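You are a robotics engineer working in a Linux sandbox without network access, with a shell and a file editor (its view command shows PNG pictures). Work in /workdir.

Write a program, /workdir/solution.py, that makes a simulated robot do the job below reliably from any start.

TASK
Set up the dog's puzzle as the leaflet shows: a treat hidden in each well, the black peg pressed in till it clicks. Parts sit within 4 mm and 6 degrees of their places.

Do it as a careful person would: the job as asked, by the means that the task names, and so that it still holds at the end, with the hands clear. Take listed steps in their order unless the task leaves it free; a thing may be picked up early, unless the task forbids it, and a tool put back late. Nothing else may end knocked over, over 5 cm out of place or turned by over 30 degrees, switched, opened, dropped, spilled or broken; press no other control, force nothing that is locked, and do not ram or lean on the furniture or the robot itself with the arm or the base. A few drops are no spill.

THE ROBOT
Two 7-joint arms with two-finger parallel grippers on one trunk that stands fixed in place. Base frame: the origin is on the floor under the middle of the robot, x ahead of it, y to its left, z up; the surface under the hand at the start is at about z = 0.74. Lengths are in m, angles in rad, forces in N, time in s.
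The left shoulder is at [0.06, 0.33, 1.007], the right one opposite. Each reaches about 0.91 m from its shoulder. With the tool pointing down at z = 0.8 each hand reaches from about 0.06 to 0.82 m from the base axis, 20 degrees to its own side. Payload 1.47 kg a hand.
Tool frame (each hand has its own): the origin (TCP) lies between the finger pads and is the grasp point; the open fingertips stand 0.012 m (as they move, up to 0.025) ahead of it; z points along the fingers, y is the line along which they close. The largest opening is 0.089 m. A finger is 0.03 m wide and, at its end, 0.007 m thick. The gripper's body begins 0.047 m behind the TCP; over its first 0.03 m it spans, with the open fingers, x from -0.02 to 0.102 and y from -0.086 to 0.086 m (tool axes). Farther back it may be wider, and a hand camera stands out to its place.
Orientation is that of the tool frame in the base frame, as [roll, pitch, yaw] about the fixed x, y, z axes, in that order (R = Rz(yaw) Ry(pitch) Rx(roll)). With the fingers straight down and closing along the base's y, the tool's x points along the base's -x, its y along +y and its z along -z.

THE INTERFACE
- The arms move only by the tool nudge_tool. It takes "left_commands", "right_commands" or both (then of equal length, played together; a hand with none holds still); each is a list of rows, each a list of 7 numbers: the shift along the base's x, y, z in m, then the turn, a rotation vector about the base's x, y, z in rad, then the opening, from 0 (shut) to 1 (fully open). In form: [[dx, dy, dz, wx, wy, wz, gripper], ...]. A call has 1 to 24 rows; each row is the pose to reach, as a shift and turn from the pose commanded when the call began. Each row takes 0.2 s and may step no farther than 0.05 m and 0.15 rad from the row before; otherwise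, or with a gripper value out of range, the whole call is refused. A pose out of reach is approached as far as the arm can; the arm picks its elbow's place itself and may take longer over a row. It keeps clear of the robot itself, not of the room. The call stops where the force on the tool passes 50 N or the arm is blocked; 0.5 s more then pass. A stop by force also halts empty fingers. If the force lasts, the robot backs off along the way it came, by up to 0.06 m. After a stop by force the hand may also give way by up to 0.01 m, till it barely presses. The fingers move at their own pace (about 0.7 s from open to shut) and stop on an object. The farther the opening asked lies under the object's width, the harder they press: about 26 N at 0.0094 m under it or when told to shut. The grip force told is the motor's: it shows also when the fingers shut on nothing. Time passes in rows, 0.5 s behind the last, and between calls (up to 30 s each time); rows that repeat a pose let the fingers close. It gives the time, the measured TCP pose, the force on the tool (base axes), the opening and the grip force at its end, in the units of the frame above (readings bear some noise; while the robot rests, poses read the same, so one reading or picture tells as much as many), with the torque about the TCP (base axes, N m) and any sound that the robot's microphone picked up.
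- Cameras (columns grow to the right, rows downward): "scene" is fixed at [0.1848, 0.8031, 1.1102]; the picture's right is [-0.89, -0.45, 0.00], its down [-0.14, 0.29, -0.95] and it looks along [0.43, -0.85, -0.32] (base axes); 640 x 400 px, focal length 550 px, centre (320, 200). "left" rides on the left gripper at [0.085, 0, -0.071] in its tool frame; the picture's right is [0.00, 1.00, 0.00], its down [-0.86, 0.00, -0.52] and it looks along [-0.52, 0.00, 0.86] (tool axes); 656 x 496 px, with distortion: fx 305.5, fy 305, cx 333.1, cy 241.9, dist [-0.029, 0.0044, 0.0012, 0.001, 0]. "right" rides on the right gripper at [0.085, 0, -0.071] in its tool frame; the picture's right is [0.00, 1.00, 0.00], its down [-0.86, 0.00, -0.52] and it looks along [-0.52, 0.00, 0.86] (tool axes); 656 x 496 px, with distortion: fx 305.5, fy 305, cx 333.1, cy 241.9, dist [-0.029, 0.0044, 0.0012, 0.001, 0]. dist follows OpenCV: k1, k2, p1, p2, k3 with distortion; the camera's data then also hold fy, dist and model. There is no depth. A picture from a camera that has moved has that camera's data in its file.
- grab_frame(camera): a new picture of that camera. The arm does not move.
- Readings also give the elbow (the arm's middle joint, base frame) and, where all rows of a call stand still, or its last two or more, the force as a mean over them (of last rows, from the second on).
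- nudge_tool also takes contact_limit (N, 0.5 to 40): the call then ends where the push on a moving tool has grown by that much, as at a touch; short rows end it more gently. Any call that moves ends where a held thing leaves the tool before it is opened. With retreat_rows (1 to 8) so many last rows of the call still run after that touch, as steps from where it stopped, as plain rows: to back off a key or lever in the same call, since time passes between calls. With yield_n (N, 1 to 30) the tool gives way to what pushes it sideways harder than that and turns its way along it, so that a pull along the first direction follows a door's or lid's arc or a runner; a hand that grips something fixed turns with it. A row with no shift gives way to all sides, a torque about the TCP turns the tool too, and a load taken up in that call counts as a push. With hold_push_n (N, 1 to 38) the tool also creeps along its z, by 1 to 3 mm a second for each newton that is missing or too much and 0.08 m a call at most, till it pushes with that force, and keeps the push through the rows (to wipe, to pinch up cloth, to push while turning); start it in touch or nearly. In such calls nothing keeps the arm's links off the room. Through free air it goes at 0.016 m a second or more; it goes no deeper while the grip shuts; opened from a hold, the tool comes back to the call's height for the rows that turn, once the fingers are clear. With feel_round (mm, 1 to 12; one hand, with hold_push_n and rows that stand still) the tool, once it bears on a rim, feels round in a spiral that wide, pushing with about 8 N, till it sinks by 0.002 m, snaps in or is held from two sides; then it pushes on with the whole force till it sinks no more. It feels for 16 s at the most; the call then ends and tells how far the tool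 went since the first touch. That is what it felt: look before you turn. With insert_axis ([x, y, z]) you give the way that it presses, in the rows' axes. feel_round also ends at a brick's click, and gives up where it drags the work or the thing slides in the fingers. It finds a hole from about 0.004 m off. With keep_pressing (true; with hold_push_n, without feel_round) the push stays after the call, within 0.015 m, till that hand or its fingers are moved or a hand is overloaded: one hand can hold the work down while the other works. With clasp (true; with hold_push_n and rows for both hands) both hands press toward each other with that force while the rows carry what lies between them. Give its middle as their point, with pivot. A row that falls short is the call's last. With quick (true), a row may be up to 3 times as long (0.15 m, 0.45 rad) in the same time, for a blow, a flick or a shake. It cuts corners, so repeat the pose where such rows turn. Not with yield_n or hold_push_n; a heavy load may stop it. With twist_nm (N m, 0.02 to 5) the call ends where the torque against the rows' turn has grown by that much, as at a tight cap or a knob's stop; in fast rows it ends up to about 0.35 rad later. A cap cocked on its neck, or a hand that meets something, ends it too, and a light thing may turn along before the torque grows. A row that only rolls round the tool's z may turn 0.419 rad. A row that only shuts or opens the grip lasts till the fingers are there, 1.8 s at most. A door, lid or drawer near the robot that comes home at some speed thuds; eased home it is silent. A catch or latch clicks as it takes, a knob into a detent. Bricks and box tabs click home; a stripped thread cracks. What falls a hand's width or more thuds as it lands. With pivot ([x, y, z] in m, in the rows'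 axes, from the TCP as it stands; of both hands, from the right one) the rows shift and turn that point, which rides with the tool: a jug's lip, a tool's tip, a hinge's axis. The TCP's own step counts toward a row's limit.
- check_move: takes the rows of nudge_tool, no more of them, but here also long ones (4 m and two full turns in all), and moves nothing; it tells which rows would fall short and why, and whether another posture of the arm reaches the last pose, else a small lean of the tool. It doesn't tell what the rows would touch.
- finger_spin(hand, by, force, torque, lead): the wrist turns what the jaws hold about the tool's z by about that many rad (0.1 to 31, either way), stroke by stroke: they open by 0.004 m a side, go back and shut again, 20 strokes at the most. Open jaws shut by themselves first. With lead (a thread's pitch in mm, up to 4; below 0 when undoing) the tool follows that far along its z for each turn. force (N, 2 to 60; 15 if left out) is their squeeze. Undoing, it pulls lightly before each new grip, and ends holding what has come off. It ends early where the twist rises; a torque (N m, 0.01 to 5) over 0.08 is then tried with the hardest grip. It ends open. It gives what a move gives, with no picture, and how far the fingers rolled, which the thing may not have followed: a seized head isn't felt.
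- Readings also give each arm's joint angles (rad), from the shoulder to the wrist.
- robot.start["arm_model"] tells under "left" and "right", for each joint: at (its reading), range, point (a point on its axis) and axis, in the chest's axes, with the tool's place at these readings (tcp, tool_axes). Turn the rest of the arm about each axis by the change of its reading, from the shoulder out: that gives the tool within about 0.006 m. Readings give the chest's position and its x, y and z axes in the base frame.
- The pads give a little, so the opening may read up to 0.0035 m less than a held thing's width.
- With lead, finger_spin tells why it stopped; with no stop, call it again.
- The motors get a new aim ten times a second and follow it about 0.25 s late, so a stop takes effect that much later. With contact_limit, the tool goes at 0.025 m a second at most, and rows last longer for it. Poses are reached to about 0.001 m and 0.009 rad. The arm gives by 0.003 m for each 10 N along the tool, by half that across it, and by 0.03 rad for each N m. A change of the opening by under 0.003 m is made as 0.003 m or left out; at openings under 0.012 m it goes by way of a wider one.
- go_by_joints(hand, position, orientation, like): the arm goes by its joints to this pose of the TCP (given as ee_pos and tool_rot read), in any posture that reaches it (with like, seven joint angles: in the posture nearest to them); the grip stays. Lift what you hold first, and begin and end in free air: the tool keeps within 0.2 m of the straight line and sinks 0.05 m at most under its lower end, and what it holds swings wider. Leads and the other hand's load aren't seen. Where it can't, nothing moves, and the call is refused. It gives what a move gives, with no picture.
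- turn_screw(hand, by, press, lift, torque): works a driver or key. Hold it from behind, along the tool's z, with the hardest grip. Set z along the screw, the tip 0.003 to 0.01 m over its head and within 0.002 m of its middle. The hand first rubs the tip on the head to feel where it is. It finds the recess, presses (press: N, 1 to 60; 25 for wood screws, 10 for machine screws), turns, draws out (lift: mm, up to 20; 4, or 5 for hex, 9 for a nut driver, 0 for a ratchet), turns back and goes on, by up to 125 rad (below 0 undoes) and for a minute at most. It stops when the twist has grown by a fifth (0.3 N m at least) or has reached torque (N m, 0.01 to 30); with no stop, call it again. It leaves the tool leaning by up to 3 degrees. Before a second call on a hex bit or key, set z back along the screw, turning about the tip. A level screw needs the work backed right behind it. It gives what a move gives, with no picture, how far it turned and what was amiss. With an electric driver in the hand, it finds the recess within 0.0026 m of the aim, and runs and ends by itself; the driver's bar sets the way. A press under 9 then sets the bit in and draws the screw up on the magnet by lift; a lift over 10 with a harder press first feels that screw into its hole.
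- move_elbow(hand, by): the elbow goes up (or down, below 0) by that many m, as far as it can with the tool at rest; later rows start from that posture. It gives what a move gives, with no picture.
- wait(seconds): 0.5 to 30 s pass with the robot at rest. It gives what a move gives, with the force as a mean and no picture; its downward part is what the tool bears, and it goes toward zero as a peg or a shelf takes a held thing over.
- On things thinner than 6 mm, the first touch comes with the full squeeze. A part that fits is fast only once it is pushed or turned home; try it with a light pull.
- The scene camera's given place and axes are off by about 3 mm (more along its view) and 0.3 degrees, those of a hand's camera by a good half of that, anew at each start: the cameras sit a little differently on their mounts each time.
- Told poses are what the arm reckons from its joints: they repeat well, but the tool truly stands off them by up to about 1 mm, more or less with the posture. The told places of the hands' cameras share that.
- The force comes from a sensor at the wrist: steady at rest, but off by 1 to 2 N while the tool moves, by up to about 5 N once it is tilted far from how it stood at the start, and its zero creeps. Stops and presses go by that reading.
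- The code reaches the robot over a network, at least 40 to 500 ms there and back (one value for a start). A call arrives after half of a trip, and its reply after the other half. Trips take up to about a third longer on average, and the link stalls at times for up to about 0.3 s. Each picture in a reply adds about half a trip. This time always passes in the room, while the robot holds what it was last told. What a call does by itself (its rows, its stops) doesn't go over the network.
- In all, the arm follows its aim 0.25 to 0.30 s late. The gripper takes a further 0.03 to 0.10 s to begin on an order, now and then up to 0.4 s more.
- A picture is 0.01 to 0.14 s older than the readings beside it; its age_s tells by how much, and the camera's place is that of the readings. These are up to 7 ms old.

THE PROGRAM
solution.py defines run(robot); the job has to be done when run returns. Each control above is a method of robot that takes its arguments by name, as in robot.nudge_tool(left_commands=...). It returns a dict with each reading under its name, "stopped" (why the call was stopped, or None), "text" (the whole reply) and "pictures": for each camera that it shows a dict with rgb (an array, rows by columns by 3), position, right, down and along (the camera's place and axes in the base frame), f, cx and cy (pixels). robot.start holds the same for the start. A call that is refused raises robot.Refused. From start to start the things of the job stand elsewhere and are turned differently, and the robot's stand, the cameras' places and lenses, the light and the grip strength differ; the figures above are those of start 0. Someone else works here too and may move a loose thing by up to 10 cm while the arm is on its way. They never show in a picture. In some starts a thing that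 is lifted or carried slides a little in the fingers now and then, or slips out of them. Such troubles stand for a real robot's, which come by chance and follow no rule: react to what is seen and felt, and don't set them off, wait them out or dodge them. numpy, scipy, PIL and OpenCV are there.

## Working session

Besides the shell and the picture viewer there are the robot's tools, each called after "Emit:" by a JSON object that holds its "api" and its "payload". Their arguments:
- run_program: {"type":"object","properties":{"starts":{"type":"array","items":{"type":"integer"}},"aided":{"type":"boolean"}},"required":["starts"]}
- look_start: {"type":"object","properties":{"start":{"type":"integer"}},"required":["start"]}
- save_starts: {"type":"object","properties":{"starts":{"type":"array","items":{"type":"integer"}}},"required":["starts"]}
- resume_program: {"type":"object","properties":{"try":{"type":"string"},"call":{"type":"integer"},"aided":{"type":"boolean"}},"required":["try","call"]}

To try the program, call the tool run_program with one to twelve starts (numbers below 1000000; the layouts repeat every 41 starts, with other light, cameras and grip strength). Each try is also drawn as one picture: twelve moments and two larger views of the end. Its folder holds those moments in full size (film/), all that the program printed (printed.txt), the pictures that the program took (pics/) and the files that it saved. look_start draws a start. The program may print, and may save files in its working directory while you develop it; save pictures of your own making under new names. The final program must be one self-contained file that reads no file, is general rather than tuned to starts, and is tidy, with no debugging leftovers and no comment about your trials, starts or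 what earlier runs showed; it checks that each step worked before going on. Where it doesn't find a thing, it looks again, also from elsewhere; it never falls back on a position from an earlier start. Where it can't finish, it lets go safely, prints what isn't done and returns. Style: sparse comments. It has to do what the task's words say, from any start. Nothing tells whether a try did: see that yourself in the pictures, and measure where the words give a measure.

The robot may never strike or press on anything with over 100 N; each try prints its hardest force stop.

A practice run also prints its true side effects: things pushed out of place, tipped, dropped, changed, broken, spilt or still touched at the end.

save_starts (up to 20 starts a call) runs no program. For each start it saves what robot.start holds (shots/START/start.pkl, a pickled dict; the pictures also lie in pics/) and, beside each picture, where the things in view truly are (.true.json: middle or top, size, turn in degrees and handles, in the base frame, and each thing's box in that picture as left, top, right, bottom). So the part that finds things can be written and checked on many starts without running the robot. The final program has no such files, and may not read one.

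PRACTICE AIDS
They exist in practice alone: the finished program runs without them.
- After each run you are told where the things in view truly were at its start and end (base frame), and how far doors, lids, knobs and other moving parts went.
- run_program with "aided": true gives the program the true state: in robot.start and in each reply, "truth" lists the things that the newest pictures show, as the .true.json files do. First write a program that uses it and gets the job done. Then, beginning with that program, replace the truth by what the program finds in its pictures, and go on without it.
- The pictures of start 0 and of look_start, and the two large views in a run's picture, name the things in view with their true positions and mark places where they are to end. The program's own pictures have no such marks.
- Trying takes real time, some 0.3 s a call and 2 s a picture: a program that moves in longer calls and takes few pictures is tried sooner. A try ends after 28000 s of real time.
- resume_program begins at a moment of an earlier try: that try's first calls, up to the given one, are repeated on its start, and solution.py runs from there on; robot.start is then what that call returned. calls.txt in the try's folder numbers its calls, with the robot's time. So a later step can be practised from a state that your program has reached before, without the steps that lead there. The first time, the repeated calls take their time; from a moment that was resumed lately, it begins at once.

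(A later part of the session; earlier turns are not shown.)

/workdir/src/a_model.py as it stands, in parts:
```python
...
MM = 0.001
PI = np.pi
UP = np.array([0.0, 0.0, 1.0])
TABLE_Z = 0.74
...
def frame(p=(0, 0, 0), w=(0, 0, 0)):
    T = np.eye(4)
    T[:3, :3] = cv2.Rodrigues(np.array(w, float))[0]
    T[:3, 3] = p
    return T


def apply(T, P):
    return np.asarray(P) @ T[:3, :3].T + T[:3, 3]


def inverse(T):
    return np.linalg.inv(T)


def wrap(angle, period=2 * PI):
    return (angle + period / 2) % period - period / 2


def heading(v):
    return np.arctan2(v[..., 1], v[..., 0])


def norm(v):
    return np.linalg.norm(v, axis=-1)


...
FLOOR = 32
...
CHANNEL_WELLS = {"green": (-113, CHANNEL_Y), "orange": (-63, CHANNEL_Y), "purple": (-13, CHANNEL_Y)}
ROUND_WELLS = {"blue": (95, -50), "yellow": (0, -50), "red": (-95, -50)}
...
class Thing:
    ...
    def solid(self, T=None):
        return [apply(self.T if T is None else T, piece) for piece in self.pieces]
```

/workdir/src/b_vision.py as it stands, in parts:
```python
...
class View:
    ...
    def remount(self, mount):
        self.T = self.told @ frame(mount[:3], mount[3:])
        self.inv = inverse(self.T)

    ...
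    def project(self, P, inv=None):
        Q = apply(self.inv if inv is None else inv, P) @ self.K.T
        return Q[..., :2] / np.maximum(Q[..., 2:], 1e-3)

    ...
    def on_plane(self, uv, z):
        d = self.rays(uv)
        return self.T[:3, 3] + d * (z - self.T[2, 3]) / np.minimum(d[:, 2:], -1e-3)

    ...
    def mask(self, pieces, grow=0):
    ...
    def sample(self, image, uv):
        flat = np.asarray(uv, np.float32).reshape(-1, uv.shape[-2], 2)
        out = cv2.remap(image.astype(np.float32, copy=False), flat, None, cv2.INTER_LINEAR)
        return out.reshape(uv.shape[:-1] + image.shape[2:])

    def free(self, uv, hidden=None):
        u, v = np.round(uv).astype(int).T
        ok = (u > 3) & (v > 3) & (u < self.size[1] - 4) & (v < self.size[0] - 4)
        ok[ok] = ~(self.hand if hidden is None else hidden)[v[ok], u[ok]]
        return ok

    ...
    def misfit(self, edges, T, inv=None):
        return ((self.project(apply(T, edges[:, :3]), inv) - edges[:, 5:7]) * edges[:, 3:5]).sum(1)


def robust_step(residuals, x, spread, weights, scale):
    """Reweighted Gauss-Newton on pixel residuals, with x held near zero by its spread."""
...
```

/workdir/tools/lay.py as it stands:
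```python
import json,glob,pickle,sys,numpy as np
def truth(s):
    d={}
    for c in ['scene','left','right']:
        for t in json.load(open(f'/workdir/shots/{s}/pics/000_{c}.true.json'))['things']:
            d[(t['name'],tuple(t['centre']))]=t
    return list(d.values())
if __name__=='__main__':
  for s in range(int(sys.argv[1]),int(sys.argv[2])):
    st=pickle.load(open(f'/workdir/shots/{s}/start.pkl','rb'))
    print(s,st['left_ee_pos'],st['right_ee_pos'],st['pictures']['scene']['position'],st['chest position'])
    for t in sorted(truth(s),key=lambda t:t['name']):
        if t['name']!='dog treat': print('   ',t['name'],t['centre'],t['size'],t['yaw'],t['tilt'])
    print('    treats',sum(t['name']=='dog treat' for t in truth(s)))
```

View /workdir/view/a.png

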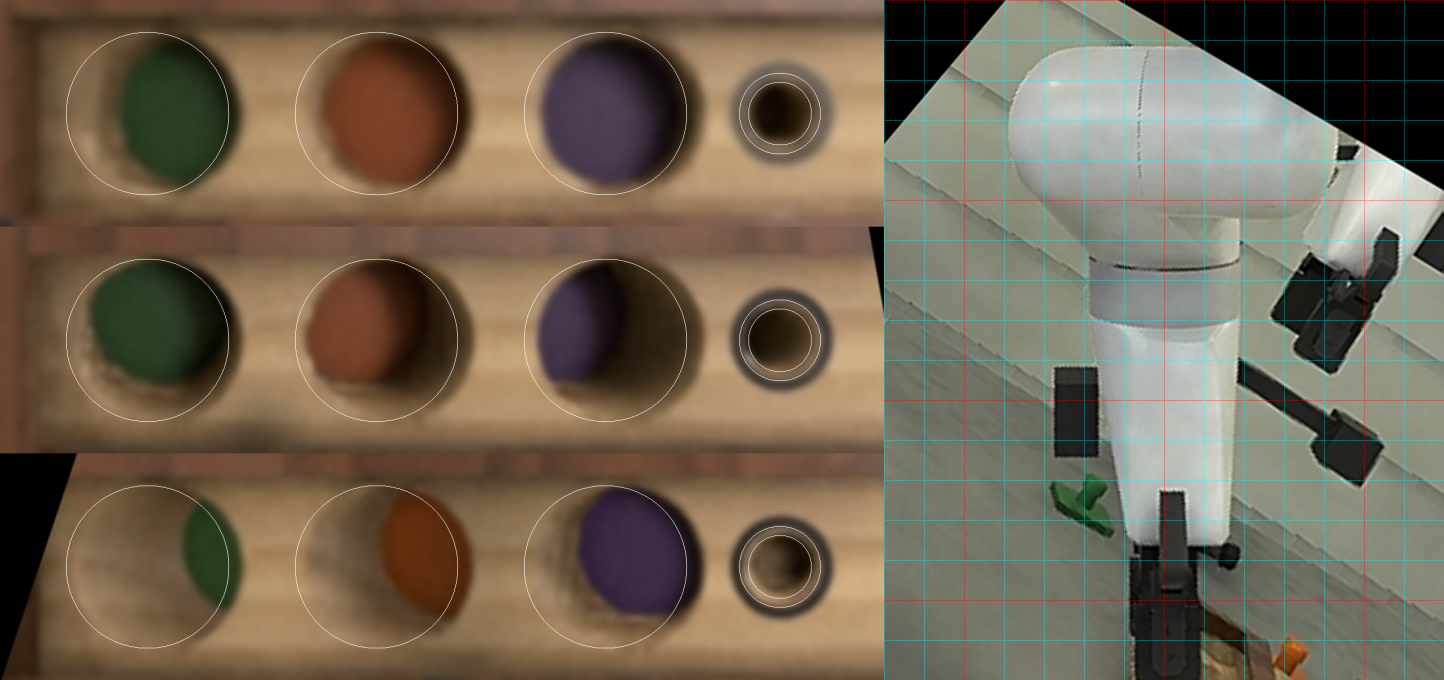

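```bash
cd /workdir; python3 - <<'E'
import sys,time; sys.path.insert(0,'tools')
from vis import *
g=view('shots/0/pics/000_right').grey
B=Thing('b','board',None); T0=frame([.549,-.071,.74],[0,0,np.radians(94)])
for n in ['015','018','020','022']:
    v=view(f'runs/003_start0/pics/{n}_right',grey=g); T,q,c=fit(B,T0,[v],(.02,.02,.004,.01,.01,.5))
    X,Y=np.meshgrid(np.arange(-145,50,.1),np.arange(42,48,.5)); uv=v.project(apply(T,np.stack([X,Y,0*X+32],-1)*MM))
    pr=np.log(v.sample(v.rgb,uv).mean((0,2))); d=np.abs(np.gradient(cv2.GaussianBlur(pr[None],(0,0),3)[0]))
    k=[i for i in range(10,len(d)-10) if d[i]==d[i-10:i+11].max() and d[i]>.003]; print(n,np.round(X[0,k],1))
E
cat > src/c_search.py <<'E'

def calibrate(board, views):
    """Fits the camera's seat on its mount together with the board; returns the seat and the match."""
    spread = np.array([0.02, 0.02, 0.0005, 0.001, 0.001, 0.2] + [0.002] * 3 + [0.003] * 3)
    x = np.zeros(12)

    def pose(x):
        return board.T @ frame(x[:3], x[3:6])

    def residuals(x):
        seat = frame(x[6:9], x[9:])
        return np.concatenate([v.misfit(e, pose(x), inverse(v.told @ seat)) for v, e in zip(views, edges)])

    for reach in (12, 8, 5, 3, 3):
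        edges = [view.edges(board, pose(x), reach, view.hand) for view in views]
        weights = np.concatenate([e[:, 7] for e in edges])
        x = robust_step(residuals, x, spread, 0.2 * weights, reach / 4)
        for view in views:
            view.remount(x[6:])
    return x[6:], min(np.mean((abs(v.misfit(e, pose(x))) < 1.5) & (e[:, 7] > 0.25)) if len(e) else 0
                      for v, e in zip(views, edges))


# ---------------------------------------------------------------- finding things

def spot_board(view):
    """The board's pose from its three coloured rings, or None."""
    cell = 0.003
    x, y = np.meshgrid(np.arange(0.15, 0.95, cell), np.arange(-0.6, 0.6, cell), indexing="ij")
    uv = view.project(np.stack([x, y, 0 * x + TABLE_Z + FLOOR * MM], -1))
    r = np.hypot(*np.mgrid[-15:16, -15:16]) * cell / MM
    ring, around = abs(r - 31) < 3, (abs(r - 22) < 3) | (abs(r - 40) < 3)
    kernel = (ring / ring.sum() - around / around.sum()).astype(np.float32)
    match = {c: cv2.filter2D(view.sample(view.colour(c) * ~view.hand, uv), -1, kernel) for c in ROUND_WELLS}
    best, found = 0.6, None
    for yaw in np.radians(np.arange(0, 360, 2.0)):
        turn = frame(w=UP * yaw)[:2, :2]
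        total = sum(np.roll(match[c], -np.round(turn @ at * MM / cell).astype(int), (0, 1))
                    for c, at in ROUND_WELLS.items())
        k = np.unravel_index(total.argmax(), total.shape)
        if total[k] > best:
            best, found = total[k], frame((x[k], y[k], TABLE_Z), UP * yaw)
    return found


def spot_leaflet(leaflet, views):
    """The leaflet's pose from the white rim of its lower half, or None."""
    rim = [(6, y, 0, -1) for y in np.linspace(-195, 195, 14)]
    rim += [(s, 202 * k, k, 0) for s in np.linspace(15, 150, 10) for k in (-1, 1)]
    s, y, sideways, upward = np.array(rim).T
    inner = MM * np.c_[0.5 * s, y, 0.87 * s]
    outer = inner + 22 * MM * np.c_[0.5 * upward, sideways, 0.87 * upward]
    feet = np.array([(x, y, TABLE_Z) for x in np.arange(0.7, 1.0, 0.006) for y in np.arange(-0.4, 0.4, 0.008)])
    total = np.zeros(len(feet))
    for view in views:
        a, b = view.project(feet[:, None] + inner), view.project(feet[:, None] + outer)
        seen = (view.free(a.reshape(-1, 2)) & view.free(b.reshape(-1, 2))).reshape(len(feet), -1)
        paper = view.colour("paper")
        total += (seen * (view.sample(paper, a) - view.sample(paper, b))).sum(1)
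    return frame(feet[total.argmax()]) if total.max() > 8 else None


def resting_poses(thing):
    """Ways in which the thing can lie on a level surface at z = 0, with its middle over the origin."""
    if thing.kind == "peg":
        turns = [frame(w=UP * yaw) @ frame(w=(0, PEG_LEAN, 0)) for yaw in np.arange(8) * PI / 4]
    else:
        turns = [frame(w=UP * yaw) for yaw in np.arange({"lid": 1, "slider": 4}.get(thing.kind, 2)) * PI / 4]
    for T in turns:
        T[:3, 3] = -apply(T, thing.middle)
        T[2, 3] -= apply(T, thing.points)[:, 2].min()
    return turns


def overlap(thing, T, view, others=()):
    """How well the thing's silhouette and the patch of its colour there agree, from 0 to 1."""
    shown = ~(view.hand | view.mask(others, 2))
    inside, near = view.mask(thing.solid(T)) & shown, view.mask(thing.solid(T), 5) & shown
    colour = view.colour(thing.colour)
    if inside.sum() < 30:
        return 0.0
    return colour[inside].sum() / (inside.sum() + colour[near & ~inside].sum())


def spot(thing, view, others, near=None, within=1.0):
    """Poses on the table at which the picture shows such a thing, as (score, pose), best first."""
    patches = (view.colour(thing.colour) > 0.5) & ~view.hand & ~view.mask(others, 3)
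    patches = cv2.morphologyEx(patches.astype(np.uint8), cv2.MORPH_CLOSE, np.ones((3, 3)))
    _, _, stats, middles = cv2.connectedComponentsWithStats(patches)
    starts = resting_poses(thing)
    height = apply(starts[0], thing.points)[:, 2].mean()
    found = []
    for area, uv in zip(stats[1:, 4], middles[1:]):
        at = view.on_plane(uv, TABLE_Z + height)[0]
        if area < 25 or not on_table(at) or (near is not None and norm(at[:2] - near[:2]) > within):
            continue
        there = frame((at[0], at[1], TABLE_Z))
        if not 0.35 < area / max(view.mask(thing.solid(there @ starts[0])).sum(), 1) < 2.6:
            continue
        reach = int(np.clip(0.2 * np.sqrt(area), 4, 14))
        tries = [fit(thing, there @ T, [view], FLAT, (reach, reach, 4, 3), others) for T in starts]
        found.append(max(((share * overlap(thing, T, view, others), T) for T, share, _ in tries),
                         key=lambda pair: pair[0]))
    return sorted((pair for pair in found if pair[0] > 0.3), key=lambda pair: -pair[0])


def on_table(p):
    return 0.2 < p[0] < 1.03 and -0.68 < p[1] < 0.6

E
sed -i 's/^BAY = /PEG_LEAN = 1.44\nBAY = /' src/a_model.py
python3 - <<'E'
import sys,time; sys.path.insert(0,'tools')
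from vis import *
from lay import truth
for s in range(20):
    V=[view(f'shots/{s}/pics/000_{c}') for c in ('right','left')]; tr=truth(s); t0=time.time()
    B=Thing('puzzle board','board',None); T=spot_board(V[0]); B.T,q,c=fit(B,T,V[:1]); out=[]
    def err(th,T,per=360):
        c=apply(T,th.middle); k=[t for t in tr if t['name']==th.name]
        if not k: return '?'
        t=min(k,key=lambda t:norm(c-t['centre'])); return '%.0f/%.0f'%(norm(c-t['centre'])*1000,wrap(np.degrees(heading(T[:3,1]))-90-t['yaw']-(90 if th.kind=='peg' else 0),per))
    out.append('B %s q%.2f'%(err(B,B.T),q))
    Lf=Thing('leaflet','leaflet','paper'); Lf.T=spot_leaflet(Lf,V)
    if Lf.T is not None: T,q,c=fit(Lf,Lf.T,V,(.02,.02,0,0,0,.05)); out.append('L %.3f %.3f %.0f q%.2f'%(T[0,3],T[1,3],np.degrees(heading(T[:3,0])),q)); Lf.T=T
    oth=B.solid()+(Lf.solid() if Lf.T is not None else [])
    for th,per in [(Thing(c+' slider','slider',c),180) for c in CHANNEL_WELLS]+[(Thing(c+' lid','lid',c),1) for c in ROUND_WELLS]+[(Thing('locking peg','peg','black'),360),(Thing('peg block','block','brown'),90),(Thing('dog treat','treat','brown'),90)]:
        f=sorted([x for v in V for x in spot(th,v,oth)],key=lambda x:-x[0])
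        out.append(th.name[0]+th.kind[0]+' '+','.join('%s@%d'%(err(th,T,per),sc*10) for sc,T in f[:3])+(' n%d'%len(f) if len(f)>3 else ''))
    print(s,' | '.join(out),'%.1fs'%(time.time()-t0))
E
```

```text
015 [-142.1 -136.3 -131.4 -123.2 -118.3 -115.   -95.6  -92.7  -74.3  -47.1  -42.1  -25.3    2.     4.8    7.9   16.4   21.7   28.3   33.2   38.5]
018 [-141.3 -138.8 -135.7 -131.  -127.  -124.4 -101.1  -98.5  -95.9  -92.1  -77.5  -56.   -50.8  -46.6  -43.4  -40.8  -26.2  -12.4   -7.7   -2.4    0.9    6.4    9.9   16.5   20.4   22.8   24.7   30.2
   34.3   36.4   38.2]
020 [-131.6 -129.4 -126.7 -121.7 -117.  -103.6  -92.   -77.7  -70.9  -66.9  -63.8  -60.1  -56.6  -44.7  -41.1  -24.8  -21.7  -18.4  -16.1  -13.2  -10.8    7.4    9.4   16.6   18.5   21.1   23.5   29.9
   33.8   36.4   38.3]
022 [-143.  -140.2 -138.6 -136.4 -132.2 -129.5 -127.1 -123.9 -120.8 -118.  -114.8 -110.2 -102.2  -96.8  -92.4  -78.2  -75.7  -72.4  -69.1  -66.1  -47.7  -41.8  -24.9   -3.6    0.3    4.9    7.8   10.3
   16.7   18.6   20.7   30.    32.4   34.5   36.5   38.5]
0 B 3/0 q0.93 | L 0.840 -0.048 1 q0.79 | gs 3/-1@9 | os 6/0@8,3/0@8 | ps 5/2@9,2/0@8 | bl 5/-0@9 | yl 3/-0@9 | rl 6/0@8 | lp 3/14@5 | pb 6/0@8 | dt 6/4@8,7/4@8,6/-2@8 n13 0.7s
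1 B 3/-0 q0.91 | L 0.846 0.146 -1 q0.70 | gs 4/-1@8 | os 3/0@8 | ps  | bl 1/-0@9 | yl 3/0@9 | rl 2/-0@7 | lp 2/154@6,311/-168@3 | pb ?@8,?@3 | dt 7/-3@7,5/-19@7,7/9@7 n11 0.6s
2 B 1/0 q0.91 | L 0.846 -0.047 2 q0.90 | gs 11/1@8,2/1@8 | os  | ps 1/-0@9 | bl 3/0@9,4/-0@9 | yl 3/0@9,2/-0@8 | rl 1/0@9 | lp 1/165@6 | pb ?@8,?@8 | dt 8/-1@8,8/2@7,9/-9@7 n11 0.6s
3 B 4/-0 q0.93 | L 0.841 -0.045 -2 q0.81 | gs 1/0@9 | os 2/-0@6 | ps 2/-0@8 | bl 2/-0@9 | yl 5/0@8 | rl 4/-0@8 | lp 8/13@5,4/12@5 | pb 2/-2@8,8/1@8 | dt 5/7@8,4/-2@8,4/2@8 n12 0.7s
4 B 3/-1 q0.83 | L 0.848 -0.158 -1 q0.93 | gs 1/0@8 | os 3/0@7,2/-1@7 | ps 1/1@9 | bl 1/-0@9,2/-0@9 | yl 2/-0@8,2/-0@8 | rl 3/-0@8 | lp 4/173@5 | pb ?@8,?@6 | dt 5/5@8,5/-8@7,5/-5@7 n9 0.7s
5 B 4/-0 q0.96 | L 0.809 0.037 3 q0.88 | gs 2/0@8,2/-0@8 | os 3/0@8 | ps 2/0@9 | bl  | yl 2/0@9 | rl 2/-0@9,8/-0@8 | lp 3/171@6,2/171@5 | pb 2/-1@8,2/0@8 | dt 11/-1@8,5/-2@8,5/5@8 n12 0.7s
6 B 2/-0 q0.90 | L 0.846 0.048 1 q0.72 | gs 3/0@9 | os 3/-1@8 | ps 2/-0@9 | bl 6/0@9,2/-0@8 | yl 0/-0@6 | rl 3/0@9 | lp 4/17@5 | pb 3/-1@8 | dt 9/-5@7,12/10@7,10/5@7 n12 0.8s
7 B 2/-0 q0.91 | L 0.827 -0.090 1 q0.77 | gs 2/1@8 | os 1/-0@7 | ps 2/-1@9 | bl 2/0@9 | yl 0/0@9 | rl 3/0@7 | lp 3/89@4,124/95@3 | pb 3/2@7,3/-2@7 | dt 4/7@7,4/-3@7,4/15@6 n12 0.9s
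8 B 4/-0 q0.92 | L 0.838 -0.032 0 q0.83 | gs 3/-1@9 | os 2/-1@7 | ps 2/1@8 | bl 4/0@9,7/0@7 | yl  | rl 5/-0@8 | lp 6/155@5,548/-157@4,264/-7@3 | pb 2/-2@8,6/2@7 | dt 5/8@7,5/2@7,5/-19@7 n12 0.7s
9 B 3/0 q0.89 | L 0.828 -0.060 2 q0.95 | gs 1/0@9 | os 2/0@8 | ps 1/-1@8 | bl  | yl 2/0@8,3/0@6 | rl 5/-0@8 | lp 315/147@3 | pb ?@8 | dt 10/9@8,7/-7@8,8/3@7 n9 0.8s
10 B 3/1 q0.93 | L 0.842 -0.072 3 q0.82 | gs 3/-0@9 | os 3/-0@8 | ps 2/1@8 | bl  | yl 4/0@7 | rl 2/-0@7 | lp 2/12@7 | pb 2/-1@8 | dt 7/-4@9,5/13@8,5/-3@7 n5 0.6s
11 B 3/-0 q0.96 | L 0.842 -0.049 1 q0.67 | gs 3/1@8 | os 2/1@8 | ps 2/0@9 | bl 3/-0@9,3/0@6 | yl 2/0@8 | rl 4/-0@8 | lp 5/88@7,4/87@6 | pb 3/1@8 | dt 4/-2@7,4/-8@7,4/7@7 n10 0.7s
12 B 3/0 q0.90 | L 0.823 -0.149 4 q1.00 | gs 1/1@9 | os  | ps 1/0@8 | bl  | yl 2/0@7 | rl 2/-0@7 | lp 1/22@6,202/94@3 | pb ?@8 | dt 10/1@8,9/5@7,9/8@7 n10 0.6s
13 B 2/-0 q0.88 | L 0.838 0.009 -3 q0.98 | gs 3/0@9 | os 5/2@7,2/2@7 | ps 3/88@9 | bl 1/0@9,1/0@8 | yl 1/-0@9 | rl 2/0@8 | lp 2/166@6,72/154@3 | pb 3/-2@8 | dt 4/4@8,4/5@8,5/-7@7 n10 0.8s
14 B 3/0 q0.88 | L 0.849 -0.109 1 q0.72 | gs 2/-1@9 | os 4/-1@7 | ps  | bl 3/-0@8 | yl  | rl 5/0@8 | lp 2/14@6 | pb  | dt 8/1@8,7/8@8,11/-3@7 n9 0.6s
15 B 2/-0 q0.86 | L 0.824 -0.106 4 q0.73 | gs 2/-1@8 | os 3/0@8,3/-1@8 | ps 2/-0@8,3/-0@8 | bl 3/0@8,3/-0@6 | yl 1/0@9 | rl 1/-0@9 | lp 1/21@6,398/100@3 | pb 2/-0@8 | dt 5/4@7,5/10@7,5/1@7 n12 0.7s
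16 B 3/0 q0.85 | L 0.835 -0.135 1 q0.77 | gs 3/-0@9 | os 1/-1@7 | ps 3/-1@9 | bl 1/-0@9,2/-0@9 | yl 1/0@8 | rl 4/-0@9,1/-0@8 | lp 3/155@6,4/155@5,454/81@4 | pb ?@8 | dt 5/9@7,9/9@7,6/2@6 n12 0.7s
17 B 3/-0 q0.97 | L 0.800 0.073 -1 q0.93 | gs  | os  | ps 3/-0@8 | bl 3/-0@9 | yl 5/-0@8 | rl 4/0@9,6/-0@7 | lp 3/172@6,2/172@6 | pb 2/-1@8,3/1@8 | dt 7/-2@8,7/4@8,7/-8@8 n11 0.6s
18 B 3/0 q0.79 | L 0.796 0.048 -3 q0.88 | gs 5/-0@8 | os 10/0@7,3/-2@7 | ps 4/0@9 | bl 2/0@9,2/0@7 | yl 3/-0@8,2/-0@6 | rl 6/0@8 | lp 6/166@7,6/165@6 | pb ?@9,?@8 | dt 7/3@8,7/5@8,6/11@7 n10 0.8s
19 B 3/-0 q0.88 | L 0.818 -0.069 10 q0.67 | gs 4/0@9 | os  | ps 5/0@9 | bl 2/0@9,1/-0@8 | yl 2/0@8 | rl 1/-0@8 | lp 7/166@7,191/36@5,3/165@4 | pb 4/-1@8,6/1@8 | dt 5/2@7,6/4@7,5/-6@7 n12 0.9s<stdin>:8: RuntimeWarning: divide by zero encountered in log
numpy/lib/_function_base_impl.py:1305: RuntimeWarning: invalid value encountered in subtract
  out[tuple(slice1)] = (f[tuple(slice4)] - f[tuple(slice2)]) / (2. * ax_dx)
numpy/lib/_function_base_impl.py:1327: RuntimeWarning: invalid value encountered in scalar subtract
  out[tuple(slice1)] = (f[tuple(slice2)] - f[tuple(slice3)]) / dx_0
```

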